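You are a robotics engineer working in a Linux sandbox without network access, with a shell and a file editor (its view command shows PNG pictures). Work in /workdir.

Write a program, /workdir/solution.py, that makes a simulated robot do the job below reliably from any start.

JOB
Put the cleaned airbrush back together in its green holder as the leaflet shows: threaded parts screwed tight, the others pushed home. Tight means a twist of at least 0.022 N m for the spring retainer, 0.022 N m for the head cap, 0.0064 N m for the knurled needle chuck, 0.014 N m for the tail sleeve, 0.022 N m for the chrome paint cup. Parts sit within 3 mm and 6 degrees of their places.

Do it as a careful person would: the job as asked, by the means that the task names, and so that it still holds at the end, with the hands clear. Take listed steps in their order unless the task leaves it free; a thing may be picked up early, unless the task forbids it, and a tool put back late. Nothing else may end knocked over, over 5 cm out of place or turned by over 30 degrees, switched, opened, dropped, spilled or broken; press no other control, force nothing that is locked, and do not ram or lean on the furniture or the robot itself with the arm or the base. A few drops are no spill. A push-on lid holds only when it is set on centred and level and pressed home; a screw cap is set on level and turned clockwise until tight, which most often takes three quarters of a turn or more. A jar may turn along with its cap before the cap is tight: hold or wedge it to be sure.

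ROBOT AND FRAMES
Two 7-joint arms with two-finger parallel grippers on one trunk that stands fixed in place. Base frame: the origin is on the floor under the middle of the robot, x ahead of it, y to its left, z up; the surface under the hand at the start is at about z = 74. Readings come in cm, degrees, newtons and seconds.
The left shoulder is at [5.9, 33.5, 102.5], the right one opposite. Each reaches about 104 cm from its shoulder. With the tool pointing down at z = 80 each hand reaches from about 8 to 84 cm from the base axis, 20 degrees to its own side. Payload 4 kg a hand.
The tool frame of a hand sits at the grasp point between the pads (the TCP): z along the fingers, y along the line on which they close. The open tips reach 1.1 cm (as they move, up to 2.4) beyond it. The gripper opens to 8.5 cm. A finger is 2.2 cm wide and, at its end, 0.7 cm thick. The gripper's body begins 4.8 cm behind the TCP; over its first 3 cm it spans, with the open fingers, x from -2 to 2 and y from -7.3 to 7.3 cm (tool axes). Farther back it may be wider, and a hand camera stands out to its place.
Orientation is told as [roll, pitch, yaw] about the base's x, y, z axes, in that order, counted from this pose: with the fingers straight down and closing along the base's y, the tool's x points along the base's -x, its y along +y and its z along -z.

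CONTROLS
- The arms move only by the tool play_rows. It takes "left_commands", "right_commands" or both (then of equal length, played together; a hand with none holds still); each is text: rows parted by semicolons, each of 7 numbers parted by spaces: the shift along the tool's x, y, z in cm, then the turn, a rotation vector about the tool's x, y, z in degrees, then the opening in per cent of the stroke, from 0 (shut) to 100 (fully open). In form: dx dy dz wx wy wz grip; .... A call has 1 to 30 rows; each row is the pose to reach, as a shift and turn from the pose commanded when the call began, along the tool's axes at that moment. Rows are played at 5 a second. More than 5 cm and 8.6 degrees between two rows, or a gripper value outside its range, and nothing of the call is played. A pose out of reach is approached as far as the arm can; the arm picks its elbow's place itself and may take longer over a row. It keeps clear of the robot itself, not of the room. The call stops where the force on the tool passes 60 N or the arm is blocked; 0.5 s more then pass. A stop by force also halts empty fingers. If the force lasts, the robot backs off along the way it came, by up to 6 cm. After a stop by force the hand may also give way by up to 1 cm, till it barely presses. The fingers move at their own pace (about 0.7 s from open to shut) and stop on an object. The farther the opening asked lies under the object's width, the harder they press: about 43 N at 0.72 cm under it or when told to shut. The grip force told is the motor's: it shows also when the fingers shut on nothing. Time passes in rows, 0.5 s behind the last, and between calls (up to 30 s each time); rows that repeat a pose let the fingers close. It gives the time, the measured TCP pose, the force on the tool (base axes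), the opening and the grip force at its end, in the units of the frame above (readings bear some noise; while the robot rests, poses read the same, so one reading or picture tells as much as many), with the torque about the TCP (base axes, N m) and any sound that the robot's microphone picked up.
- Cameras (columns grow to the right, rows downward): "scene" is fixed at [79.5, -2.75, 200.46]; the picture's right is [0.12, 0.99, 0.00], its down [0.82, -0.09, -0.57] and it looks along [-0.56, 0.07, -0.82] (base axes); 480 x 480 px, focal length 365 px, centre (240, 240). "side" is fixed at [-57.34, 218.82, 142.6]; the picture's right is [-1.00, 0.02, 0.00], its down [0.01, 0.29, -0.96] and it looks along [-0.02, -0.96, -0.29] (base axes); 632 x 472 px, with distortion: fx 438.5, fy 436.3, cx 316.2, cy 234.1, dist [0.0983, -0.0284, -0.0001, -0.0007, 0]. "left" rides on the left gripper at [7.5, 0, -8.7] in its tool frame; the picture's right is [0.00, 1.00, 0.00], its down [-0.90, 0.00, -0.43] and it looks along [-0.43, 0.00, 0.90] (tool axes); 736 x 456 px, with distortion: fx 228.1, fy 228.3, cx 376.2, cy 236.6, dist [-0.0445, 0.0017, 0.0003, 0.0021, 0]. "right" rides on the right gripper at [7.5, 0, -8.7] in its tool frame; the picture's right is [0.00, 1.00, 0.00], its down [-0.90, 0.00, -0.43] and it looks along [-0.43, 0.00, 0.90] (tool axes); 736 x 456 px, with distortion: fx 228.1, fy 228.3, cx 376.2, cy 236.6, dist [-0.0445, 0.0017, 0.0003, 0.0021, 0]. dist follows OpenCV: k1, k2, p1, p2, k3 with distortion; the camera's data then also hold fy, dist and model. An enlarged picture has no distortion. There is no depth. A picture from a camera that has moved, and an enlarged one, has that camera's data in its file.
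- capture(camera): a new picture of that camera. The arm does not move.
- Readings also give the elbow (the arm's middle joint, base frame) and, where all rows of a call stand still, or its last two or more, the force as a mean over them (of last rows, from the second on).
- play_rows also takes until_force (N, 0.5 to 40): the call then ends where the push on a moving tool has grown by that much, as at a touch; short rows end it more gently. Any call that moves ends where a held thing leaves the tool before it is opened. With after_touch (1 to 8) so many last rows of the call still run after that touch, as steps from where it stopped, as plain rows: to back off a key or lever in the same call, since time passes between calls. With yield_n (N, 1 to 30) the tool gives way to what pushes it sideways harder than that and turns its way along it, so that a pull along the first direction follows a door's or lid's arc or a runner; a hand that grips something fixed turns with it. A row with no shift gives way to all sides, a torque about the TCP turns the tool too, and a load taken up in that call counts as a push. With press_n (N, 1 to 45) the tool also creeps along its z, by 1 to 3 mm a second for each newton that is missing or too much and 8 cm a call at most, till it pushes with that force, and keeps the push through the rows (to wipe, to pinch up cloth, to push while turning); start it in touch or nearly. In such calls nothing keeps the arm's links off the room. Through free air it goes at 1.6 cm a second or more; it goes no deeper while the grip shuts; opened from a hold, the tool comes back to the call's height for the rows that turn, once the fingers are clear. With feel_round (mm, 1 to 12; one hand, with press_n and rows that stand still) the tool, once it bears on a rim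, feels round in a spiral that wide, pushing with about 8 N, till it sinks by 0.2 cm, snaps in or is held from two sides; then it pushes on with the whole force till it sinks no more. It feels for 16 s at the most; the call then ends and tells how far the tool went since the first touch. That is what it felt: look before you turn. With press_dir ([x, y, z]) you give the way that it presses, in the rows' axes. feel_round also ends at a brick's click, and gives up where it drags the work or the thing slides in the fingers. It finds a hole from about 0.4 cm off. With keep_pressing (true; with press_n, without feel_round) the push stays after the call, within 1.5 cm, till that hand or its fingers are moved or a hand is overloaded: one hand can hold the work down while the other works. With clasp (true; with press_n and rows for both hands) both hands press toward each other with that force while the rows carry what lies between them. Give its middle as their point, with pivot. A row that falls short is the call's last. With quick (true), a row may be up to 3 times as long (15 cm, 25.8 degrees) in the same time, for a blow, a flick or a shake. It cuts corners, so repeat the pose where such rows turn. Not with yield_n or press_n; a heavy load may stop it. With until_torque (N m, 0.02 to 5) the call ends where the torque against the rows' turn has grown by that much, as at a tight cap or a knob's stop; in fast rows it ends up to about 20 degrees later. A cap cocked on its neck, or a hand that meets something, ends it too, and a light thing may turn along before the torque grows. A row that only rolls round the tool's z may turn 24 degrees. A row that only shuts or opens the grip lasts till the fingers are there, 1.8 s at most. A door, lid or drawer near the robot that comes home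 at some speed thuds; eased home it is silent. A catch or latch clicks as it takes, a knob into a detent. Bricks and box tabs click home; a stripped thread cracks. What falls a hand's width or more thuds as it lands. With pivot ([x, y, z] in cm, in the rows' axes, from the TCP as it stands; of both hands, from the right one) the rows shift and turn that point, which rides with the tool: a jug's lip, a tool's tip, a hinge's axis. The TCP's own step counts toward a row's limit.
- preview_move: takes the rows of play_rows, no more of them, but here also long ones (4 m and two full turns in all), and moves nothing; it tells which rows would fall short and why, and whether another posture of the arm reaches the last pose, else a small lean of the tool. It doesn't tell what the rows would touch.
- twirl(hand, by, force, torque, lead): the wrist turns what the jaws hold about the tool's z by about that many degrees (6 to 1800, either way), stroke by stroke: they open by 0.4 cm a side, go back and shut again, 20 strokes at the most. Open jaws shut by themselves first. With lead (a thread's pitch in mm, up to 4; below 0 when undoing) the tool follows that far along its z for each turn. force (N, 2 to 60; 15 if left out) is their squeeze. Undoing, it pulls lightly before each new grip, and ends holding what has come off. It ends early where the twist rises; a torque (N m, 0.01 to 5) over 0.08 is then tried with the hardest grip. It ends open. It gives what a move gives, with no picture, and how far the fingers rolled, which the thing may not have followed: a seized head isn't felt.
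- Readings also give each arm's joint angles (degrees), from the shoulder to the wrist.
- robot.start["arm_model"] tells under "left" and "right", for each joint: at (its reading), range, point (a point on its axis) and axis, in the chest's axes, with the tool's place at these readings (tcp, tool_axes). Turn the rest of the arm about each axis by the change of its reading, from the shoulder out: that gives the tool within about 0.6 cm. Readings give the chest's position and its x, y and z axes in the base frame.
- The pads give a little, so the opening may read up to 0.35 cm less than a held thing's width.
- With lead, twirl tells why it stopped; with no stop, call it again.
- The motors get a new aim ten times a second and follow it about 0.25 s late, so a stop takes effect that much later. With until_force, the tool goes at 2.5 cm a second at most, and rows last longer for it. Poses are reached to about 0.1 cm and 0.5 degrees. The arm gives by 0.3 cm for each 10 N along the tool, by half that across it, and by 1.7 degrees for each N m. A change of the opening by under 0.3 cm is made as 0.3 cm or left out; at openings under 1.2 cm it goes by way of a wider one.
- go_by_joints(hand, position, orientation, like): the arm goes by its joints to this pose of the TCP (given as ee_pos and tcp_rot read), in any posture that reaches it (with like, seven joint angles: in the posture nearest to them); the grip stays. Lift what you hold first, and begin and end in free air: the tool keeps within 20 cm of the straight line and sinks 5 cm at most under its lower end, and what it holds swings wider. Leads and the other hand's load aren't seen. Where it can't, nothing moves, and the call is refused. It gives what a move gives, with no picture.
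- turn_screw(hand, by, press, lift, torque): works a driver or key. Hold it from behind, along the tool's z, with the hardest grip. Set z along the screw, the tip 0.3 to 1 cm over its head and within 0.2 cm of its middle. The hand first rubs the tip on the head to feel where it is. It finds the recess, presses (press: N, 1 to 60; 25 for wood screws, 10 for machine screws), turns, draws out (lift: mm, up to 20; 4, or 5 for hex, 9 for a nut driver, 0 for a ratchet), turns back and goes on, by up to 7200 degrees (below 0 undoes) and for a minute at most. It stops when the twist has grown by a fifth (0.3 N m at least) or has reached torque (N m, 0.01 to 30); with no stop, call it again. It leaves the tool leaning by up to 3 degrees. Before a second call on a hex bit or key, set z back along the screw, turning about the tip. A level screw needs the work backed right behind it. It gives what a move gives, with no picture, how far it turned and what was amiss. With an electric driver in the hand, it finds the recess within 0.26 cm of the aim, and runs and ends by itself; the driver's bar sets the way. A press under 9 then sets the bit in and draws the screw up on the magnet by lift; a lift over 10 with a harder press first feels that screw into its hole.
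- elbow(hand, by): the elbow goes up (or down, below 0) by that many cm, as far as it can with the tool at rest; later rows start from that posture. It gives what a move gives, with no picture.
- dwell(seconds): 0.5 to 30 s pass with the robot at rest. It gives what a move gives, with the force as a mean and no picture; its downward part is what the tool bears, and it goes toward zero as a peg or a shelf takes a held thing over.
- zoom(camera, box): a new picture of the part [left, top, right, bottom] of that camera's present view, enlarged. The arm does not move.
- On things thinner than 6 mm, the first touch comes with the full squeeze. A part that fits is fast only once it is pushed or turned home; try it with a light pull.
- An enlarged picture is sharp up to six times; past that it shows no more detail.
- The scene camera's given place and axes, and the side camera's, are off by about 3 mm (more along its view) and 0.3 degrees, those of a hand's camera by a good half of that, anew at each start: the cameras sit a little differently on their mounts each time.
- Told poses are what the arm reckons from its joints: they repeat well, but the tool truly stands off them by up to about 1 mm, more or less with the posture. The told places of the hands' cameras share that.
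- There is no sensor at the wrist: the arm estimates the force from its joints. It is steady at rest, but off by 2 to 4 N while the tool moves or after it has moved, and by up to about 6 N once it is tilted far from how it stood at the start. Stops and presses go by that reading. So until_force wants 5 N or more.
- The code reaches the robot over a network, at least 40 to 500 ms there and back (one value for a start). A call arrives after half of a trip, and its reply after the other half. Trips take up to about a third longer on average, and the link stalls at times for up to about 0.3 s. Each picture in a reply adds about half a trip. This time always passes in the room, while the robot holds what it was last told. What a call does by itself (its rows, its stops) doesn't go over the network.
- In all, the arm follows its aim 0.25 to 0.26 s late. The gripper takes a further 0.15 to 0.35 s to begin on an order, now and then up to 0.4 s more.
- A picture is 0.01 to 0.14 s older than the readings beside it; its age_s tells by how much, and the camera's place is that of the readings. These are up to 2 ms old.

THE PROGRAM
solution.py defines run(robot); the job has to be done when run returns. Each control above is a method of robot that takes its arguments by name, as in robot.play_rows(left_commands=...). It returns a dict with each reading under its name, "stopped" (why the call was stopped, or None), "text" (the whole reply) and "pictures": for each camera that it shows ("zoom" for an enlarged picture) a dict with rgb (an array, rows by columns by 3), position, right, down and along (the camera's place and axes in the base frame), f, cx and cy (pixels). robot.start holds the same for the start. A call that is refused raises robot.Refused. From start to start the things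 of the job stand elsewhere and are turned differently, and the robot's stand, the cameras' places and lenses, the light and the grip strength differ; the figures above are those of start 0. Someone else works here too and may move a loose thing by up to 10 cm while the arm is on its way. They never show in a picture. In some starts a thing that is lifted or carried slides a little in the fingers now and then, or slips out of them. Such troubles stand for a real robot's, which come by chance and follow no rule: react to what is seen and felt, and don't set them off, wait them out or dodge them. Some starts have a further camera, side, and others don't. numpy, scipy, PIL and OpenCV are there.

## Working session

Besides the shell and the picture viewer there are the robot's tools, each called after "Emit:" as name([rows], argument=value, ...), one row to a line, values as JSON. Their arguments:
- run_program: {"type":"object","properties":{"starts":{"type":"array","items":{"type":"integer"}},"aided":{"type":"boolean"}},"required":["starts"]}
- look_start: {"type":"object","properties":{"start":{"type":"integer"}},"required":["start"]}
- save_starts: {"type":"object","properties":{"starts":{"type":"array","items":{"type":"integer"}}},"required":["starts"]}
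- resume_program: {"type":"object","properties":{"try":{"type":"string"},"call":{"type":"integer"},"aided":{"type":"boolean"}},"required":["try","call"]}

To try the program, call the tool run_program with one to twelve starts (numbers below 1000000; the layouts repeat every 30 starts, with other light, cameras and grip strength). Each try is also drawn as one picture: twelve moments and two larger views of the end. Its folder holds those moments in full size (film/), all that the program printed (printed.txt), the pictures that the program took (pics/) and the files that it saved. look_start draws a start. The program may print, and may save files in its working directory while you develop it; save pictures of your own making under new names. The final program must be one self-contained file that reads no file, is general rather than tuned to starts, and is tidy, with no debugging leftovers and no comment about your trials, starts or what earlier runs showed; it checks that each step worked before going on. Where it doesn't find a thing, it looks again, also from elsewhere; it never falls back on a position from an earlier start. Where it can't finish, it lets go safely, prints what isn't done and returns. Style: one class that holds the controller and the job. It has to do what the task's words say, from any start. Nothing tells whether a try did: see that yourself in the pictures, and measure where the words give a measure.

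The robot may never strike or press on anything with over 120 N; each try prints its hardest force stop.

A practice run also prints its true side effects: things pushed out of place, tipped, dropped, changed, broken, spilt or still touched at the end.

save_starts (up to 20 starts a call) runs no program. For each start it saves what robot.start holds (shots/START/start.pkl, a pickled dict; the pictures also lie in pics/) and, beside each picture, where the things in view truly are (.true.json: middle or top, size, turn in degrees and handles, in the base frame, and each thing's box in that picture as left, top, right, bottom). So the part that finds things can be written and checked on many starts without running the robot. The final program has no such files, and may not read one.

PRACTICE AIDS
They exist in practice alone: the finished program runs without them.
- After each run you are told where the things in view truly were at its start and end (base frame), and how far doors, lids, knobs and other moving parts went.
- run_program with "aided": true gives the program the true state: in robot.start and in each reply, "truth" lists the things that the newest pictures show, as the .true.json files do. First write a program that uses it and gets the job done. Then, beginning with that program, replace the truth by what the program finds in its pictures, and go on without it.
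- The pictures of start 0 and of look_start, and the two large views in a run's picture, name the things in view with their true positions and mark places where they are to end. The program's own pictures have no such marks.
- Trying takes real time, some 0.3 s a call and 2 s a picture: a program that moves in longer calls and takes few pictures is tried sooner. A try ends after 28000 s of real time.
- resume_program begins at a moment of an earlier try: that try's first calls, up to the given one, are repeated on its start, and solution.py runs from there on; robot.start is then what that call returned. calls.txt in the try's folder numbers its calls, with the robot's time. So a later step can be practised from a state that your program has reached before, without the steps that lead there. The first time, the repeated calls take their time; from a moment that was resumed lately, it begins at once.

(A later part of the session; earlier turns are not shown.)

```bash
cd /workdir; ls; wc -l src/*.py; cat src/00_head.py src/05_shapes.py src/07_things.py
```

```text
__pycache__
dev
pics
runs
shots
solution.py
src
start0
v
    95 src/00_head.py
    79 src/05_shapes.py
   146 src/07_things.py
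   314 src/10_motion.py
   165 src/20_vision.py
   263 src/30_survey.py
   336 src/40_handling.py
   138 src/50_holder.py
   279 src/60_parts.py
    72 src/70_job.py
  1887 total
"""Puts the airbrush back together in its holder, in the order of the leaflet.

Lengths are in cm, angles in degrees and forces in N; places are in the base
frame unless a name or comment says otherwise.
"""
import warnings

import cv2
import numpy as np
from scipy import ndimage, optimize, spatial
from scipy.spatial.transform import Rotation

X, Y, Z = np.eye(3)
HANDS = ("left", "right")
OTHER = {"left": "right", "right": "left"}
SIDE = {"left": 1, "right": -1}
TOOL_DOWN = np.diag([-1.0, 1.0, -1.0])
STROKE = 8.5
ATTEMPTS = 9
ELBOW_ROOM = 56
MAST_AT = -4
CAMERA_AT = np.array([7.5, 0.0, -8.7])
CAMERA_AXES = np.array([[0.0, 1.0, 0.0], [-0.9026, 0.0, -0.4305], [-0.4305, 0.0, 0.9026]]).T

TABLE_TOP = 74.0
BOARD_TOP = 74.9
CLEAR_HEIGHT = 93.0
UPRIGHT = np.eye(3)


class Trouble(Exception):
    """A step did not work out."""


class Missed(Trouble):
    """The fingers have shut on nothing."""


def unit(v):
    v = np.asarray(v, float)
    return v / np.linalg.norm(v)


def turn(axis, degrees):
    return Rotation.from_rotvec(unit(axis) * degrees, degrees=True).as_matrix()


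def frame(z, x):
    """The axes whose z is the one given and whose x lies nearest to the one given."""
    z = unit(z)
    x = unit(np.asarray(x, float) - z * np.dot(x, z))
    return np.stack([x, np.cross(z, x), z], axis=1)


def angle_between(a, b):
    return float(np.degrees(np.arccos(np.clip(unit(a) @ unit(b), -1, 1))))


def heading(way):
    return float(np.degrees(np.arctan2(way[1], way[0])) % 360)


def across(way, length=1.0):
    """Two ways square to this one."""
    return frame(way, X if abs(unit(way)[0]) < 0.9 else Y).T[:2] * length


def spun(rotation):
    return Rotation.from_rotvec(rotation, degrees=True).as_matrix()


def lattice(ways, counts):
    """Even steps along each of the ways, that many to either side."""
    spans = [np.linspace(-1, 1, 2 * int(count) + 1) for count in counts]
    return np.stack(np.meshgrid(*spans), axis=-1).reshape(-1, len(ways)) @ ways if spans else np.zeros((1, 3))


def joined(outer, inner):
    """A pose (a place and axes) given within another one, in the wider frame."""
    return outer[0] + outer[1] @ inner[0], outer[1] @ inner[1]


def undone(pose):
    return -pose[1].T @ pose[0], pose[1].T


def within(outer, pose):
    """A pose as it stands within another one."""
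    return joined(undone(outer), pose)


def tip_reach(width):
    """How far the finger tips stand beyond the TCP at this opening."""
    return np.sqrt(5.7 ** 2 - (width / 2 - 0.535) ** 2) - 3.28


# ------------------------------------------------------------------------ shapes
# A model is a list of pieces in a thing's own axes. A turned piece is given by
# its section, as (height, radius) corners; a block by its middle and its size.

def turned(section, at=(0, 0, 0), along=Z, drawn=True):
    section = np.array(section, float)
    low = section[:, 0].min()
    solid = np.zeros((round(np.ptp(section[:, 0]) * 100) + 3, round(section[:, 1].max() * 100) + 3), np.uint8)
    cv2.fillPoly(solid, [np.round((section - [low, 0])[:, ::-1] * 100 + [0, 1]).astype(np.int32)], 1)
    solid = cv2.erode(solid, np.ones((3, 3), np.uint8), borderType=cv2.BORDER_REPLICATE)
    axes = frame(along, X if abs(along[0]) < 0.9 else Y)
    return dict(section=section, solid=solid, low=low, at=np.array(at, float), axes=axes, drawn=drawn)


def block(at, size, drawn=True):
    return dict(half=np.array(size) / 2, at=np.array(at, float), axes=UPRIGHT, drawn=drawn)


def placed(model, at, axes=UPRIGHT, drawn=True):
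    """The model as it stands in a wider frame."""
    return [dict(piece, at=at + axes @ piece["at"], axes=axes @ piece["axes"], drawn=piece["drawn"] and drawn)
            for piece in model]


def inside(piece, points):
    local = (points - piece["at"]) @ piece["axes"]
    if "half" in piece:
        return np.all(np.abs(local) < piece["half"] - 0.015, axis=-1)
    rows, columns = piece["solid"].shape
    row = np.clip(np.round((local[..., 2] - piece["low"]) * 100 + 1), 0, rows - 1).astype(int)
    column = np.minimum(np.round(np.hypot(local[..., 0], local[..., 1]) * 100), columns - 1).astype(int)
    return piece["solid"][row, column] > 0


def dotted(start, end, spacing):
    count = int(round(np.linalg.norm(end - start) / spacing))
    shares = (np.arange(count)[:, None] + 0.5) / max(count, 1)
    return start + (end - start) * shares, np.tile(end - start, (count, 1))


def piece_edges(piece, eye, spacing):
    """Points on the rims and outlines of a piece, and the ways they run."""
    lines, axes = [], piece["axes"]
    if "half" in piece:
        for k in range(3):
            for signs in ((1, 1, 1), (1, 1, -1), (1, -1, 1), (1, -1, -1)):
                end = piece["half"] * np.roll(signs, k)
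                lines.append(dotted(end * np.roll((-1, 1, 1), k), end, spacing))
    else:
        axes = frame(axes[:, 2], eye - piece["at"] + 1e-4)
        aside, _, above = (eye - piece["at"]) @ axes
        section = piece["section"]
        for (h0, r0), (h1, r1) in zip(section, section[1:]):
            cosine = (r0 + (r1 - r0) / (h1 - h0) * (above - h0)) / aside if h1 > h0 else 1
            for sine in np.sqrt(max(0, 1 - cosine ** 2)) * np.array([-1, 1]) if abs(cosine) < 0.97 else []:
                lines.append(dotted(np.array([r0 * cosine, r0 * sine, h0]), np.array([r1 * cosine, r1 * sine, h1]), spacing))
        for before, (h, r), after in zip(section, section[1:], [*section[2:], section[1]]):
            if r > 0 and angle_between(np.array([h, r]) - before, after - [h, r]) > 42:
                t = np.linspace(0, 2 * np.pi, max(8, int(2 * np.pi * r / spacing)), endpoint=False)
                lines.append((np.c_[r * np.cos(t), r * np.sin(t), np.full_like(t, h)], np.c_[-np.sin(t), np.cos(t), 0 * t]))
    points, ways = (np.concatenate(column) for column in zip(*lines))
    return piece["at"] + points @ axes.T, ways @ axes.T / np.linalg.norm(ways, axis=1, keepdims=True)


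def visible_edges(model, eye, spacing):
    edges = [piece_edges(piece, eye, spacing) for piece in model if piece["drawn"]]
    points, ways = (np.concatenate(column) for column in zip(*edges))
    sight = (eye - points) / np.linalg.norm(eye - points, axis=1, keepdims=True)
    probes = points[:, None] + sight[:, None] * np.geomspace(0.04, 12, 44)[:, None]
    seen = ~np.any([inside(piece, probes).any(axis=1) for piece in model], axis=0)
    return points[seen], ways[seen]


def skin(model, spacing=0.3):
    """Points spread over the outside of a model."""
    eyes = [20 * unit(way) for way in ((1, 0, 0.1), (0, 1, 0.1), (0.1, 0, 1))]
    return np.concatenate([piece_edges(piece, piece["at"] + eye, spacing)[0] for piece in model for eye in eyes])

# ------------------------------------------------------------------------ things
# A part's origin is the middle of its leading end, and its z runs back from there.

SECTIONS = {
    "trigger": [(0, 0), (0, 0.2), (0.75, 0.2), (0.75, 0.36), (1.6, 0.36), (1.6, 0.6), (2.0, 0.6), (2.0, 0)],
    "tube": [(0, 0), (0, 0.44), (0.5, 0.44), (0.5, 0.23), (4.4, 0.23), (4.4, 0.15), (3.4, 0.15), (3.4, 0)],
    "spring": [(0, 0.28), (0, 0.41), (1.4, 0.41), (1.4, 0.28), (0, 0.28)],
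    "retainer": [(0, 0.28), (0, 0.46), (0.55, 0.46), (0.55, 0.66), (1.1, 0.66), (1.1, 0.44), (1.6, 0.44), (1.6, 0.28), (0, 0.28)],
    "nozzle": [(0, 0), (0, 0.17), (0.08, 0.225), (0.55, 0.225), (0.55, 0.37), (0.85, 0.37), (0.85, 0.3), (1.8, 0.085), (1.8, 0)],
    "cap": [(0, 0.48), (0, 0.66), (0.95, 0.66), (1.85, 0.46), (2.3, 0.46), (2.3, 0.35), (1.3, 0.35), (0, 0.48)],
    "needle": [(0, 0), (0, 0.02), (1.2, 0.07), (11.9, 0.07), (11.9, 0)],
    "chuck": [(0, 0.26), (0, 0.44), (0.7, 0.44), (1.2, 0.33), (1.2, 0.11), (0.7, 0.11), (0.7, 0.26), (0, 0.26)],
    "tail": [(0, 0.48), (0, 0.66), (2.0, 0.66), (5.35, 0.41), (5.7, 0.2), (5.7, 0), (3, 0), (3, 0.48), (0, 0.48)],
    "cup": [(0, 0.36), (0, 0.54), (0.7, 0.54), (1.88, 1.31), (3.4, 1.31), (3.4, 1.21), (1.88, 1.21), (0.7, 0.36), (0, 0.36)],
    "lid": [(0, 0), (0, 1.15), (0.55, 1.15), (0.55, 1.4), (0.8, 1.4), (0.95, 0.6), (1.8, 0.6), (1.8, 0)],
}
PARTS = {name: [turned(section)] for name, section in SECTIONS.items()}
COIL_PITCH = 0.29

# On the board: where a part stands (from the board's middle and top), and its stand's radii and height.
STANDS = {
    "trigger": ((-9.5, -11.5, 1.2), 0.5, 0.25, 1.8),
    "tube": ((-2.5, -11.5, 0), 0.88, 0.48, 1.2),
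    "spring": ((4.5, -11.5, 1.4), 0.46, 0.2, 1.4),
    "retainer": ((-9.5, -18.5, 1.15), 0.7, 0.5, 1.72),
    "chuck": ((-2.5, -18.5, 1.6), 0.44, 0.2, 1.6),
    "tail": ((4.5, -18.5, 0), 0, 0, 0),
    "needle": ((-2.5, -25.4, 0), 0.5, 0.11, 4.5),
    "nozzle": ((-6.0, 11.5, 1.45), 0.41, 0.25, 2.0),
    "cap": ((2.0, 11.5, 1.2), 0.65, 0.3, 1.2),
}

# On the barrel, in the leaflet's order: where a part ends up, the way it stands out, and how far it goes in.
SEATS = {
    "trigger": (0.25 * Z, Z, 0.65),
    "tube": (-0.4 * Y, -Y, 2.6),
    "spring": (-2.35 * Y, -Y, 2.45),
    "retainer": (-2.45 * Y, -Y, 2.35),
    "nozzle": (4.05 * Y, Y, 0.55),
    "cap": (4.0 * Y, Y, 1.85),
    "needle": (5.6 * Y, -Y, 10.4),
    "chuck": (-4.15 * Y, -Y, 2.15),
    "tail": (-3.55 * Y, -Y, 2.75),
    "cup": (2.15 * Y + 0.8 * Z, Z, 0.5),
    "lid": (2.15 * Y + 3.65 * Z, Z, 0.55),
}

# The rearmost place of the airbrush that is stout enough to show well.
TUBE_END = np.array([0.0, -4.8, 0.0])

# The twist that the threaded parts get (N m): well over what counts as tight.
TWISTS = {"retainer": 0.04, "cap": 0.04, "chuck": 0.014, "tail": 0.028, "cup": 0.04}

# How near to its leading end the finger tips come on a part held from behind, and how far
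# from that end the pads reach on a part held by its front.
GRIPS = {
    "trigger": (1.1, 1.0), "tube": (3.2, 2.9), "spring": (0.8, 0.6), "retainer": (0.65, 0.5),
    "nozzle": (0.45, 0.35), "cap": (0.48, 0.4), "needle": (10.9, 5.0), "chuck": (0.25, 0.3),
    "tail": (0.7, 0.65), "cup": (1.9, 0.65), "lid": (0.95, 0.9),
}
FIRST_NEEDLE_GRIP = 6.8

# How far from upright a loose part may come to rest.
RESTING_TILTS = dict.fromkeys(SECTIONS, (0, 90, 180)) | dict(
    trigger=(76, 180), tube=(0, 93), nozzle=(0, 76, 104), needle=(90,), tail=(0, 92), cup=(0, 69, 94, 180), lid=(0, 18, 40, 65, 90, 128, 155, 180))


def length_of(name):
    return max(height for height, _ in SECTIONS[name])


def girth(name, low, high):
    """A part's greatest width between two heights."""
    solid = PARTS[name][0]["solid"][max(0, int(low * 100)):int(high * 100)]
    return (np.flatnonzero(solid.any(axis=0)).max() + 1) / 50


def ring(outer, inner, height, at=(0, 0, 0)):
    return turned([(0, inner), (0, outer), (height, outer), (height, inner), (0, inner)], at)


def stand_of(name):
    """A part's stand, in the part's axes."""
    place, outer, inner, height = STANDS[name]
    return [ring(outer, inner, height, (0, 0, -place[2]))] if height else []


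# The barrel's origin is where its stem meets its axis; y points to its front and z up.
BARREL = [
    turned([(-3.0, 0.54), (-3.0, 0.65), (3.0, 0.65), (4.0, 0.58), (4.0, 0.435), (4.52, 0.435), (4.6, 0.39), (4.6, 0.305),
            (4.0, 0.305), (4.0, 0), (-1, 0), (-1, 0.54), (-3.0, 0.54)], along=Y),
    turned([(0.4, 0), (0.4, 0.5), (2.4, 0.5), (2.6, 0.42), (3.4, 0.42), (3.4, 0)], along=-Z),
    turned([(0.4, 0), (0.4, 0.42), (0.9, 0.42), (0.9, 0.25), (0.4, 0.25)]),
    turned([(0.4, 0), (0.4, 0.42), (0.8, 0.42), (0.8, 0.33), (1.3, 0.33), (1.3, 0.2), (0.4, 0.2)], at=(0, 2.15, 0)),
]

# The holder's origin is under its socket, on what it stands on; its axes are those of the barrel in it.
FOOT_SIZE = np.array([7.5, 10.9, 1.46])
HOLDER = [
    block(FOOT_SIZE * Z / 2, FOOT_SIZE),
    turned([(1.6, 0.73), (1.6, 1.0), (5.56, 1.0), (5.56, 0.73), (1.6, 0.73)]),
    *(block((0, y, 3.96), (1.0, 0.56, 4.72)) for y in (-1.93, 2.82)),
    *(block((0, y, 6.42), (2.08, 0.56, 0.2)) for y in (-1.93, 2.82)),
    *(block((x, y, 6.9), (0.3, 0.56, 0.76)) for y in (-1.93, 2.82) for x in (-0.89, 0.89)),
]
BARREL_HEIGHT = 7.15

MODELS = dict(PARTS, barrel=BARREL, holder=HOLDER)

# The least agreement of a model with the pictures that counts as seeing the thing.
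CLEAR = dict.fromkeys(PARTS, 0.42) | dict(barrel=0.36, holder=0.42)

# Lost things are looked for in this order, each kind at its own size.
SEARCH_ORDER = [(["holder"], 11), (["barrel"], 4), (["cup", "lid", "tail", "tube"], 3.5), (["needle"], 4),
                (["trigger", "spring", "retainer", "nozzle", "cap", "chuck"], 1.2)]

# The board's origin is the middle of its top; x points away from the robot and y along it.
MAT_MIDDLE, MAT_SIZE = np.array([-1.93, -3.35, 0]), np.array([21.8, 52.7, 0.002])
BOARD_SIZE = np.array([28.0, 72.0])
LABEL_MIDDLE, LABEL_SIZE = np.array([-12.7, 29.8]), np.array([2.6, 11.0])
FIXTURES = [ring(1.0, 0.58, 0.3, (-6, 19, 0)), ring(1.5, 1.22, 1.06, (2, 19, 0)),
            *(piece for name in STANDS for piece in placed(stand_of(name), np.array(STANDS[name][0])))]

# Places on the board: where the barrel goes into the holder, and where level hands reach both its ends.
# There the holder stands a little askew, which keeps the right wrist off the stands.
LOADING_PLACES, WORK_PLACE, WORK_SKEW = [(7.0, 0.0), (-8.5, 0.0)], (-11.7, 9.0), -4.0
PARKING = [(5, 27), (0, 31), (9, 32), (10, 24), (6, -31), (11, -25)]
SPARE_PLACES = [(2, 0), (8, 3), (8, -4), (-4, 0)]
LEAFLET_FOOT, LEAFLET_LEAN = 15.5, 0.6


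def pad_faces(width):
    """The sides of the finger pads that face the hand's camera, in the tool's axes."""
    return [block((1.1, side * (width / 2 + 0.415), tip_reach(width) - 2.045), (0.002, 0.51, 3.41)) for side in (-1, 1)]


def fingers(width):
    """The fingers, as far as they hide other things, in the tool's axes."""
    tip = tip_reach(width)
    return [block((0, side * (width / 2 + y), tip - z), size, drawn=False) for side in (-1, 1)
            for y, z, size in ((0.34, 2.45, (2.3, 0.8, 4.9)), (1.0, 4.0, (2.0, 1.0, 6.0)), (2.0, 6.0, (3.2, 2.5, 4.0)))]


# The hand behind its fingers: the knuckles, the body with the camera, and the wrist.
HAND_BODY = [block((0, 0, -6.4), (4.0, 14.0, 3.2)), block((2.05, 0, -10.0), (14.9, 7.5, 5.0)), block((0, 0, -20), (8.0, 8.0, 16.0))]
BODY_CORNERS = np.concatenate([piece["at"] + lattice(np.diag(piece["half"]), (1, 1, 1)) for piece in HAND_BODY])
```

```bash
cd /workdir; cat src/60_parts.py src/70_job.py
```

```text
    # ------------------------------------------------------------ fitting a part

    def agreeing(self, view, model, hiding=()):
        """The view, shifted so that it shows a model just where that is taken to be."""
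        middle = view["near"][0] if "near" in view else np.mean([piece["at"] for piece in model], axis=0)
        seen = dict(view, hiding=view["hiding"] + list(hiding))
        at, _, score = self.fit([seen], placed(model, -middle), middle, UPRIGHT, across(middle - view["place"], 0.55))
        if score < 0.25:
            raise Trouble("a camera doesn't show the airbrush clearly")
        return dict(view, place=view["place"] + middle - at)

    def measure_held(self, hand, views, shifts, turns):
        """Renews how a thing sits in the fingers."""
        name, pose, width = self.holding[hand]
        local = []
        for view in views:
            back = undone(view["tools"][hand])
            place, axes = joined(back, (view["place"], view["axes"]))
            local.append({key: value for key, value in view.items() if key != "near"}
                         | dict(place=place, axes=axes, hiding=placed(view["hiding"], *back)))
        fits = []
        for share in (0.25, 1, 2.5):
            if share <= 1 or score < CLEAR[name] + 0.1:
                fits.append(self.fit(local, MODELS[name], *pose, min(share, 1.4) * np.array(shifts), share * np.array(turns)))
            at, axes, score = max(fits, key=lambda found: found[2])
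        if name in PARTS and np.radians(angle_between(axes[:, 2], -Z)) * length_of(name) < 0.08:
            at, axes, _ = self.fit(local, MODELS[name], at, frame(-Z, X), np.eye(3) * 0.15)
        if score < 0.7 * CLEAR[name]:
            raise Trouble(f"the {name} doesn't show in the fingers")
        self.holding[hand] = name, (at, axes), width

    def seat_pose(self, name, short=0.0):
        return joined(self.barrel, self.seat(name, short))

    def working_axes(self, hand, name):
        out = self.seat_pose(name)[1][:, 2]
        return frame(-out, Z if out[2] < 0.5 else turn(Z, 15 * SIDE[hand]) @ self.barrel[1][:, 1] * SIDE[hand])

    def tool_for(self, hand, name, short, roll=0.0):
        """The pose of the tool that holds a part in line with its seat, that far short of it, and the wrist off the table."""
        at, axes = self.holding[hand][1]
        lead = np.maximum(-axes[:, 2], [-0.05 if SEATS[name][1][1] else -1, -1, -1])
        tool = self.working_axes(hand, name) @ turn(Z, roll) @ frame(lead, X).T
        return self.seat_pose(name, short)[0] - tool @ at, tool

    def held_short(self, hand, name):
        at, axes = self.seat_pose(name)
        return (self.held_pose(hand)[0] - at) @ axes[:, 2]

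    def approach_seat(self, hand, place, axes):
        back = -axes[:, 2]
        level = back[2] < 0.5
        self.reach(hand, place + (3 * back + 2 * Z) * level, axes, 45)
        self.move(hand, place, step=1.2)

    def view_of_seat(self, hand, point):
        """An enlarged picture of a point on the airbrush, which the holder may hide in part."""
        picture = self.look(hand, point, 4.5 if hand == self.steadying else 6)
        return self.among([picture], point, placed(HOLDER, *self.loose["holder"]))[0]

    def sight(self, hand, name, poses, point):
        """Looks at a part at a point by its seat, from these poses of its hand and with the other hand's camera.

        The first camera renews the barrel's place, and the other one is brought to agree. Gives the views of both.
        """
        other, own, watched, parts = OTHER[hand], [], [], []
        mouth = self.seat(name, SEATS[name][2])[0]
        mark = self.barrel[0] + self.barrel[1] @ np.maximum(mouth, TUBE_END)
        for pose in poses:
            self.move(hand, *pose, rest=2)
            parts.append(placed(PARTS[name], *self.held_pose(hand), False) if self.held(hand) else [])
            own.append(self.view_of_seat(hand, (point + mark) / 2))
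            watched.append(self.view_of_seat(other, point))
        at, axes, score = self.fit([dict(seen, near=(mark, 3.6), hiding=seen["hiding"] + part) for seen, part in zip(own, parts)],
                                   self.airbrush(), *self.barrel, np.eye(3) * 0.5)
        if score < 0.25:
            raise Trouble(f"the seat of the {name} doesn't show")
        self.barrel, rest = (at, axes), placed(self.airbrush(without=name), at, axes)
        part = parts[-1] or placed(PARTS[name], *self.seat_pose(name, self.short[name]), False)
        seen = dict(self.view_of_seat(other, mark - 0.8 * self.seat_pose(name)[1][:, 2]), near=(mark, 3.6))
        self.watch_error = self.agreeing(seen, rest, part)["place"] - seen["place"]
        return self.among(own, mark, rest), self.among([dict(seen, place=seen["place"] + self.watch_error) for seen in watched], mark, rest)

    @staticmethod
    def sight_rolls(hand, name):
        """How a hand rolls to see a seat from two sides; a level one keeps its knuckles off the stands."""
        return (-38, 38) if SEATS[name][1][2] else (45 * SIDE[hand], -25 * SIDE[hand])

    def line_up(self, hand, name):
        """Holds a part before its seat and measures both. A part that hangs too far askew is laid down."""
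        short = SEATS[name][2] + (1.3 if name == "needle" else 2.0)
        self.approach_seat(hand, *self.tool_for(hand, name, short))
        poses = [self.tool_for(hand, name, short, roll) for roll in self.sight_rolls(hand, name)]
        own, watched = self.sight(hand, name, poses, self.seat_pose(name, short + (2.0 if name == "needle" else -0.3))[0])
        self.measure_held(hand, own[:1] + watched, [0.7 * X, 0.15 * Y, 0.8 * Z], [min(14, 60 / length_of(name)) * Y])
        lined = joined(self.tool_for(hand, name, short), self.holding[hand][1])
        if angle_between(lined[1][:, 2], self.seat_pose(name)[1][:, 2]) > 7:
            self.back_off(hand, keep=False)
            raise Trouble(f"the {name} hung askew in the fingers")

    def creep(self, hand, name, goal, limit, free):
        """Moves a part in, step by step, till it is only that short or pushes that hard. Gives its push."""
        out = self.seat_pose(name)[1][:, 2]
        push = (self.force(hand) - free) @ out
        sliding = True
        while push < limit and (ahead := self.held_short(hand, name) - goal) > 0.04:
            if sliding and push < 2 and 0.5 < ahead < SEATS[name][2] - goal - 0.3:
                sliding = not self.shift(hand, -out * (ahead - 0.15), step=0.08, until_force=5)
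            self.shift(hand, -out * min(0.25 if sliding else 0.15, ahead + 0.03, 0.06 + (limit - push) * 0.035), step=0.1, rest=2)
            push = (self.force(hand) - free) @ out
            if "leant on" in self.now["text"]:
                raise Trouble(f"the {hand} arm touches something")
        return push

    def nearest_in_this_grip(self, hand, name):
        """How short of its seat a part stands when the finger tips reach the barrel."""
        return GRIPS[name][0] - 0.12 - (self.holding[hand][1][0][2] - tip_reach(self.width(hand)))

    def wring(self, hand):
        place, axes = self.aim[hand]
        self.play(hand, [(place, axes @ turn(Z, roll)) for roll in (8, 8, 0, -8, -8, 0) * 3 + (0, 0)])

    def slide_in(self, hand, name, goal, free, feel):
        """Moves a part in with a light push. Tells whether it gets as far as the goal.

        Where the part drags, it is wrung; where it bears on the rim, it may feel round once for the hole.
        """
        shorts = []
        while self.creep(hand, name, goal, 7.5 if shorts else 5, free) >= 5 and self.held_short(hand, name) > goal + 0.15:
            shorts.append(self.held_short(hand, name))
            if shorts[-1] > SEATS[name][2] - 0.25:
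                if len(shorts) > 1 or not feel:
                    return False
                self.move(hand, rest=3, press_n=8, feel_round=2)
                if self.held_short(hand, name) < min(shorts[-1] - 0.2, goal + 0.3):
                    break
            elif len(shorts) > 3 and shorts[-3] - shorts[-1] < 0.06:
                return False
            else:
                self.wring(hand)
        return True

    def enter(self, hand, name):
        """Brings a part to the mouth of its seat and works it in. Gives the force that the hand reads in free air."""
        self.settle(hand, *self.tool_for(hand, name, SEATS[name][2] + 0.55), within=0.035, step=0.5)
        self.shift(hand, -0.25 * self.seat_pose(name)[1][:, 2], step=0.1, rest=3)
        free = self.force(hand)
        self.work_in(hand, name, free)
        return free

    def work_in(self, hand, name, free):
        """Slides a part in most of the way; where it catches on a rim, tries a little to each side."""
        goal = max(0.3, self.nearest_in_this_grip(hand, name) + 0.2)
        out, line = self.seat_pose(name)[1][:, 2], self.aim[hand][0]
        sides = across(out)
        tries = [(radius * np.array([np.cos(t), np.sin(t)])) @ sides for radius, count in ((0.09, 6), (0.18, 10))
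                 for t in np.arange(count) * 2 * np.pi / count]
        for count, offset in enumerate(tries):
            if self.slide_in(hand, name, goal, free, feel=name != "needle" and count % 7 == 0):
                self.short[name] = self.held_short(hand, name)
                return
            inside_by = SEATS[name][2] - self.held_short(hand, name)
            place = self.aim[hand][0] + (0.65 + inside_by * (0 < inside_by < 1)) * out
            self.move(hand, place, step=0.2)
            self.move(hand, line + out * ((place - line) @ out) + offset, rest=2)
        self.move(hand, *self.tool_for(hand, name, SEATS[name][2] + 1.5), step=0.3)
        self.short.pop(name, None)
        raise Trouble(f"the {name} doesn't go in")

    def push_home(self, hand, name, free, hardest):
        """Pushes a part till it snaps in, wringing it a little as the push grows. The barrel yields to the push."""
        nearest = self.nearest_in_this_grip(hand, name)
        if nearest > 0.25:
            self.creep(hand, name, nearest + 0.2, 12, free)
        elif name == "spring":
            self.creep(hand, name, 0.0, 4, free)
        else:
            for limit in range(9, hardest + 1, 3):
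                push = self.creep(hand, name, -0.1 - 0.02 * limit, limit, free)
                if not self.snapped:
                    self.wring(hand)
                if self.snapped:
                    break
            self.shift(hand, -self.aim[hand][1][:, 2] * 0.03 * push, rest=1)

    def screw_tight(self, hand, name, free):
        """Turns a part in strokes of the fingers till its twist has twice risen to what it needs."""
        self.creep(hand, name, 0.0, 4, free)
        axes, stops = self.working_axes(hand, name), 0
        self.holding[hand] = None
        self.move(hand, self.pose(hand)[0], opening=self.width(hand) + 0.8)
        for _ in range(28):
            self.move(hand, axes=axes @ turn(Z, -40))
            text = self.call("twirl", hand=hand, by=80, force=12, torque=TWISTS[name], lead=0.7)["text"]
            self.aim[hand], self.opening[hand] = self.pose(hand), self.width(hand)
            stops = stops + 1 if "twist at the wrist rose" in text else 0
            if stops == 2 or "hold nothing" in text:
                break
        self.move(hand, axes=axes)
        return stops == 2

    def behind(self, hand, name, roll=0.0):
        """The pose of the tool with its tips a little behind a part that is on the barrel."""
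        return self.seat_pose(name, self.short[name] + length_of(name) + 3.6)[0], self.working_axes(hand, name) @ turn(Z, roll)

    def plainest_point(self, name):
        """The point of a part on the barrel that is best looked at."""
        return self.seat_pose(name, self.short[name] + max(length_of(name) - 1.5, min(length_of(name), 1.0)))[0]

    def measure_short(self, hand, name):
        """Measures in the other hand's camera how far a part stands short of its seat; it counts as lost if it isn't there."""
        self.short[name] = max(self.short[name], 0.2)
        point, (at, axes) = self.plainest_point(name), self.seat_pose(name, self.short[name] + 0.2)
        view = self.view_of_seat(OTHER[hand], point)
        views = self.among([dict(view, place=view["place"] + self.watch_error, near=(point, 3.0))], at,
                           placed(self.airbrush(without=name), *self.barrel))
        aside = unit(np.cross(axes[:, 2], point - view["place"])) * (0.2 if self.steadying else 0.5)
        found, _, score = self.fit(views, PARTS[name], at, axes, [0.55 * axes[:, 2], aside])
        if score < (0.52 if name == "nozzle" else 0.27):
            del self.short[name]
            raise Trouble(f"the {name} isn't on the barrel")
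        self.short[name] = max(-0.1, (found - self.seat_pose(name)[0]) @ axes[:, 2])

    def grip_again(self, hand, name):
        """Takes a part that is on the barrel by its usual grip."""
        at, axes = self.seat_pose(name, self.short[name])
        width = girth(name, GRIPS[name][0] + 0.15, 20)
        place, tool = at + axes[:, 2] * (GRIPS[name][0] + tip_reach(width)), self.working_axes(hand, name)
        self.set_opening(hand, self.opening_for(width))
        self.settle(hand, place, tool, step=0.5)
        free = self.force(hand)
        try:
            self.squeeze(hand, name, width)
        except Missed:
            del self.short[name]
            raise
        self.holding[hand] = name, within(self.pose(hand), (at, axes)), self.width(hand)
        return free

    def fit_part(self, name):
        out = SEATS[name][1]
        hands = HANDS if out[2] else ["left" if out[1] > 0 else "right"]
        hand = hands[-1] if name in self.short else self.take(name, hands)
        self.rise(hand)
        if np.linalg.norm((self.aim[hand][0] - self.barrel_seat()[0])[:2]) < 22 and self.steadying != OTHER[hand]:
            self.step_aside(hand, 34 if hand == "left" else 10)
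        if out[2]:
            self.watch(OTHER[hand], name)
        else:
            self.steady_barrel(OTHER[hand])
        if name in self.short:
            self.approach_seat(hand, *self.behind(hand, name))
            self.sight(hand, name, [self.behind(hand, name, roll) for roll in self.sight_rolls(hand, name)], self.plainest_point(name))
            if self.short[name] < 1.5:
                self.measure_short(hand, name)
        else:
            self.line_up(hand, name)
            self.snapped = False
            free = self.enter(hand, name)
        for hardest in (18, 24, 30, 36, 45):
            if not self.held(hand):
                free = self.grip_again(hand, name)
                if self.short[name] > 1.0:
                    self.work_in(hand, name, free)
            if name in TWISTS:
                tight = self.screw_tight(hand, name, free)
            else:
                self.push_home(hand, name, free, hardest)
            self.short[name] = max(0.0, self.held_short(hand, name)) if self.held(hand) else 0.0
            self.let_go(hand, (self.aim[hand][0] - self.behind(hand, name)[0]) @ self.aim[hand][1][:, 2])
            if self.short[name] < 1.5:
                self.measure_short(hand, name)
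            fast = tight if name in TWISTS else self.snapped or name == "spring" or (hardest >= 30 and self.short[name] < 0.15)
            if fast and self.short[name] < (0.75 if name in ("spring", "needle") else 0.45):
                self.short[name] = 0.0
                self.move(hand, self.aim[hand][0] - 3 * self.aim[hand][1][:, 2], self.working_axes(hand, name), step=1.5)
                return
        raise Trouble(f"the {name} doesn't go home")

    # ------------------------------------------------------------------- the job

    def get_ready(self):
        self.bend_wrists_back()
        self.find_board()
        self.calibrate_cameras()

    def set_up(self):
        """Finds what is missing, puts the barrel into the holder and brings that to where the hands work."""
        missing = [name for name in MODELS if name not in self.loose and name not in self.short and not self.hand_with(name)
                   and not (name == "barrel" and self.barrel)]
        if missing:
            self.find(*missing)
        self.clear_the_way()
        if not self.barrel:
            self.seat_barrel()
        if "tail" not in self.done and "cup" not in self.short:
            self.move_holder(WORK_PLACE, turn(Z, WORK_SKEW) @ self.board[1][:, 1])

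    def back_off(self, hand, keep):
        """Draws a hand back from its work. It keeps what it carries if that is asked and it is still there."""
        name = self.held(hand)
        self.loose.pop(name, None)
        if name == "holder":
            self.loose[name] = self.held_pose(hand)
        if name in self.short or name == "holder" or (not name and self.opening[hand] == 0):
            self.let_go(hand, 0)
        place, axes = self.aim[hand]
        if place[2] < self.clear_height(hand, axes) - 1:
            self.shift(hand, 5 * (Z if name == "barrel" else -axes[:, 2]), step=0.5)
        self.rise(hand)
        if self.held(hand) and not keep:
            spots = self.free_spots(name, LOADING_PLACES if name == "barrel" else SPARE_PLACES)
            self.step_aside(OTHER[hand])
            self.reach(hand, self.on_board(*(spots + SPARE_PLACES)[0], 19), TOOL_DOWN)
            self.put_down(hand, (spots + SPARE_PLACES)[0])
            del self.loose[name]

    def recover(self, keep):
        for hand in sorted(HANDS, key=lambda hand: hand == self.steadying):
            try:
                self.release_barrel(hand)
                self.back_off(hand, keep)
            except Trouble as trouble:
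                print(f"While backing off: {trouble}.")

    def attempt(self, *steps):
        """Takes these steps; after a trouble it backs off and begins them again, every third time with empty hands."""
        for count in range(1, ATTEMPTS + 1):
            try:
                for step in steps:
                    step()
                return
            except Trouble as trouble:
                print(f"Trouble: {trouble}.")
                self.recover(keep=count % 3 > 0 and count < ATTEMPTS)
        raise Trouble("no attempts are left")

    def work(self):
        try:
            if not self.board:
                self.attempt(self.get_ready)
            for name in SEATS:
                if name not in self.done:
                    self.attempt(self.set_up, lambda: self.fit_part(name))
                    self.done.append(name)
            print("The airbrush is together in its holder.")
        except Trouble:
            left = ["barrel"] * (not self.barrel) + [name for name in SEATS if name not in self.done]
            print(f"Not fitted: {', '.join(left)}.")
        self.recover(keep=False)
```

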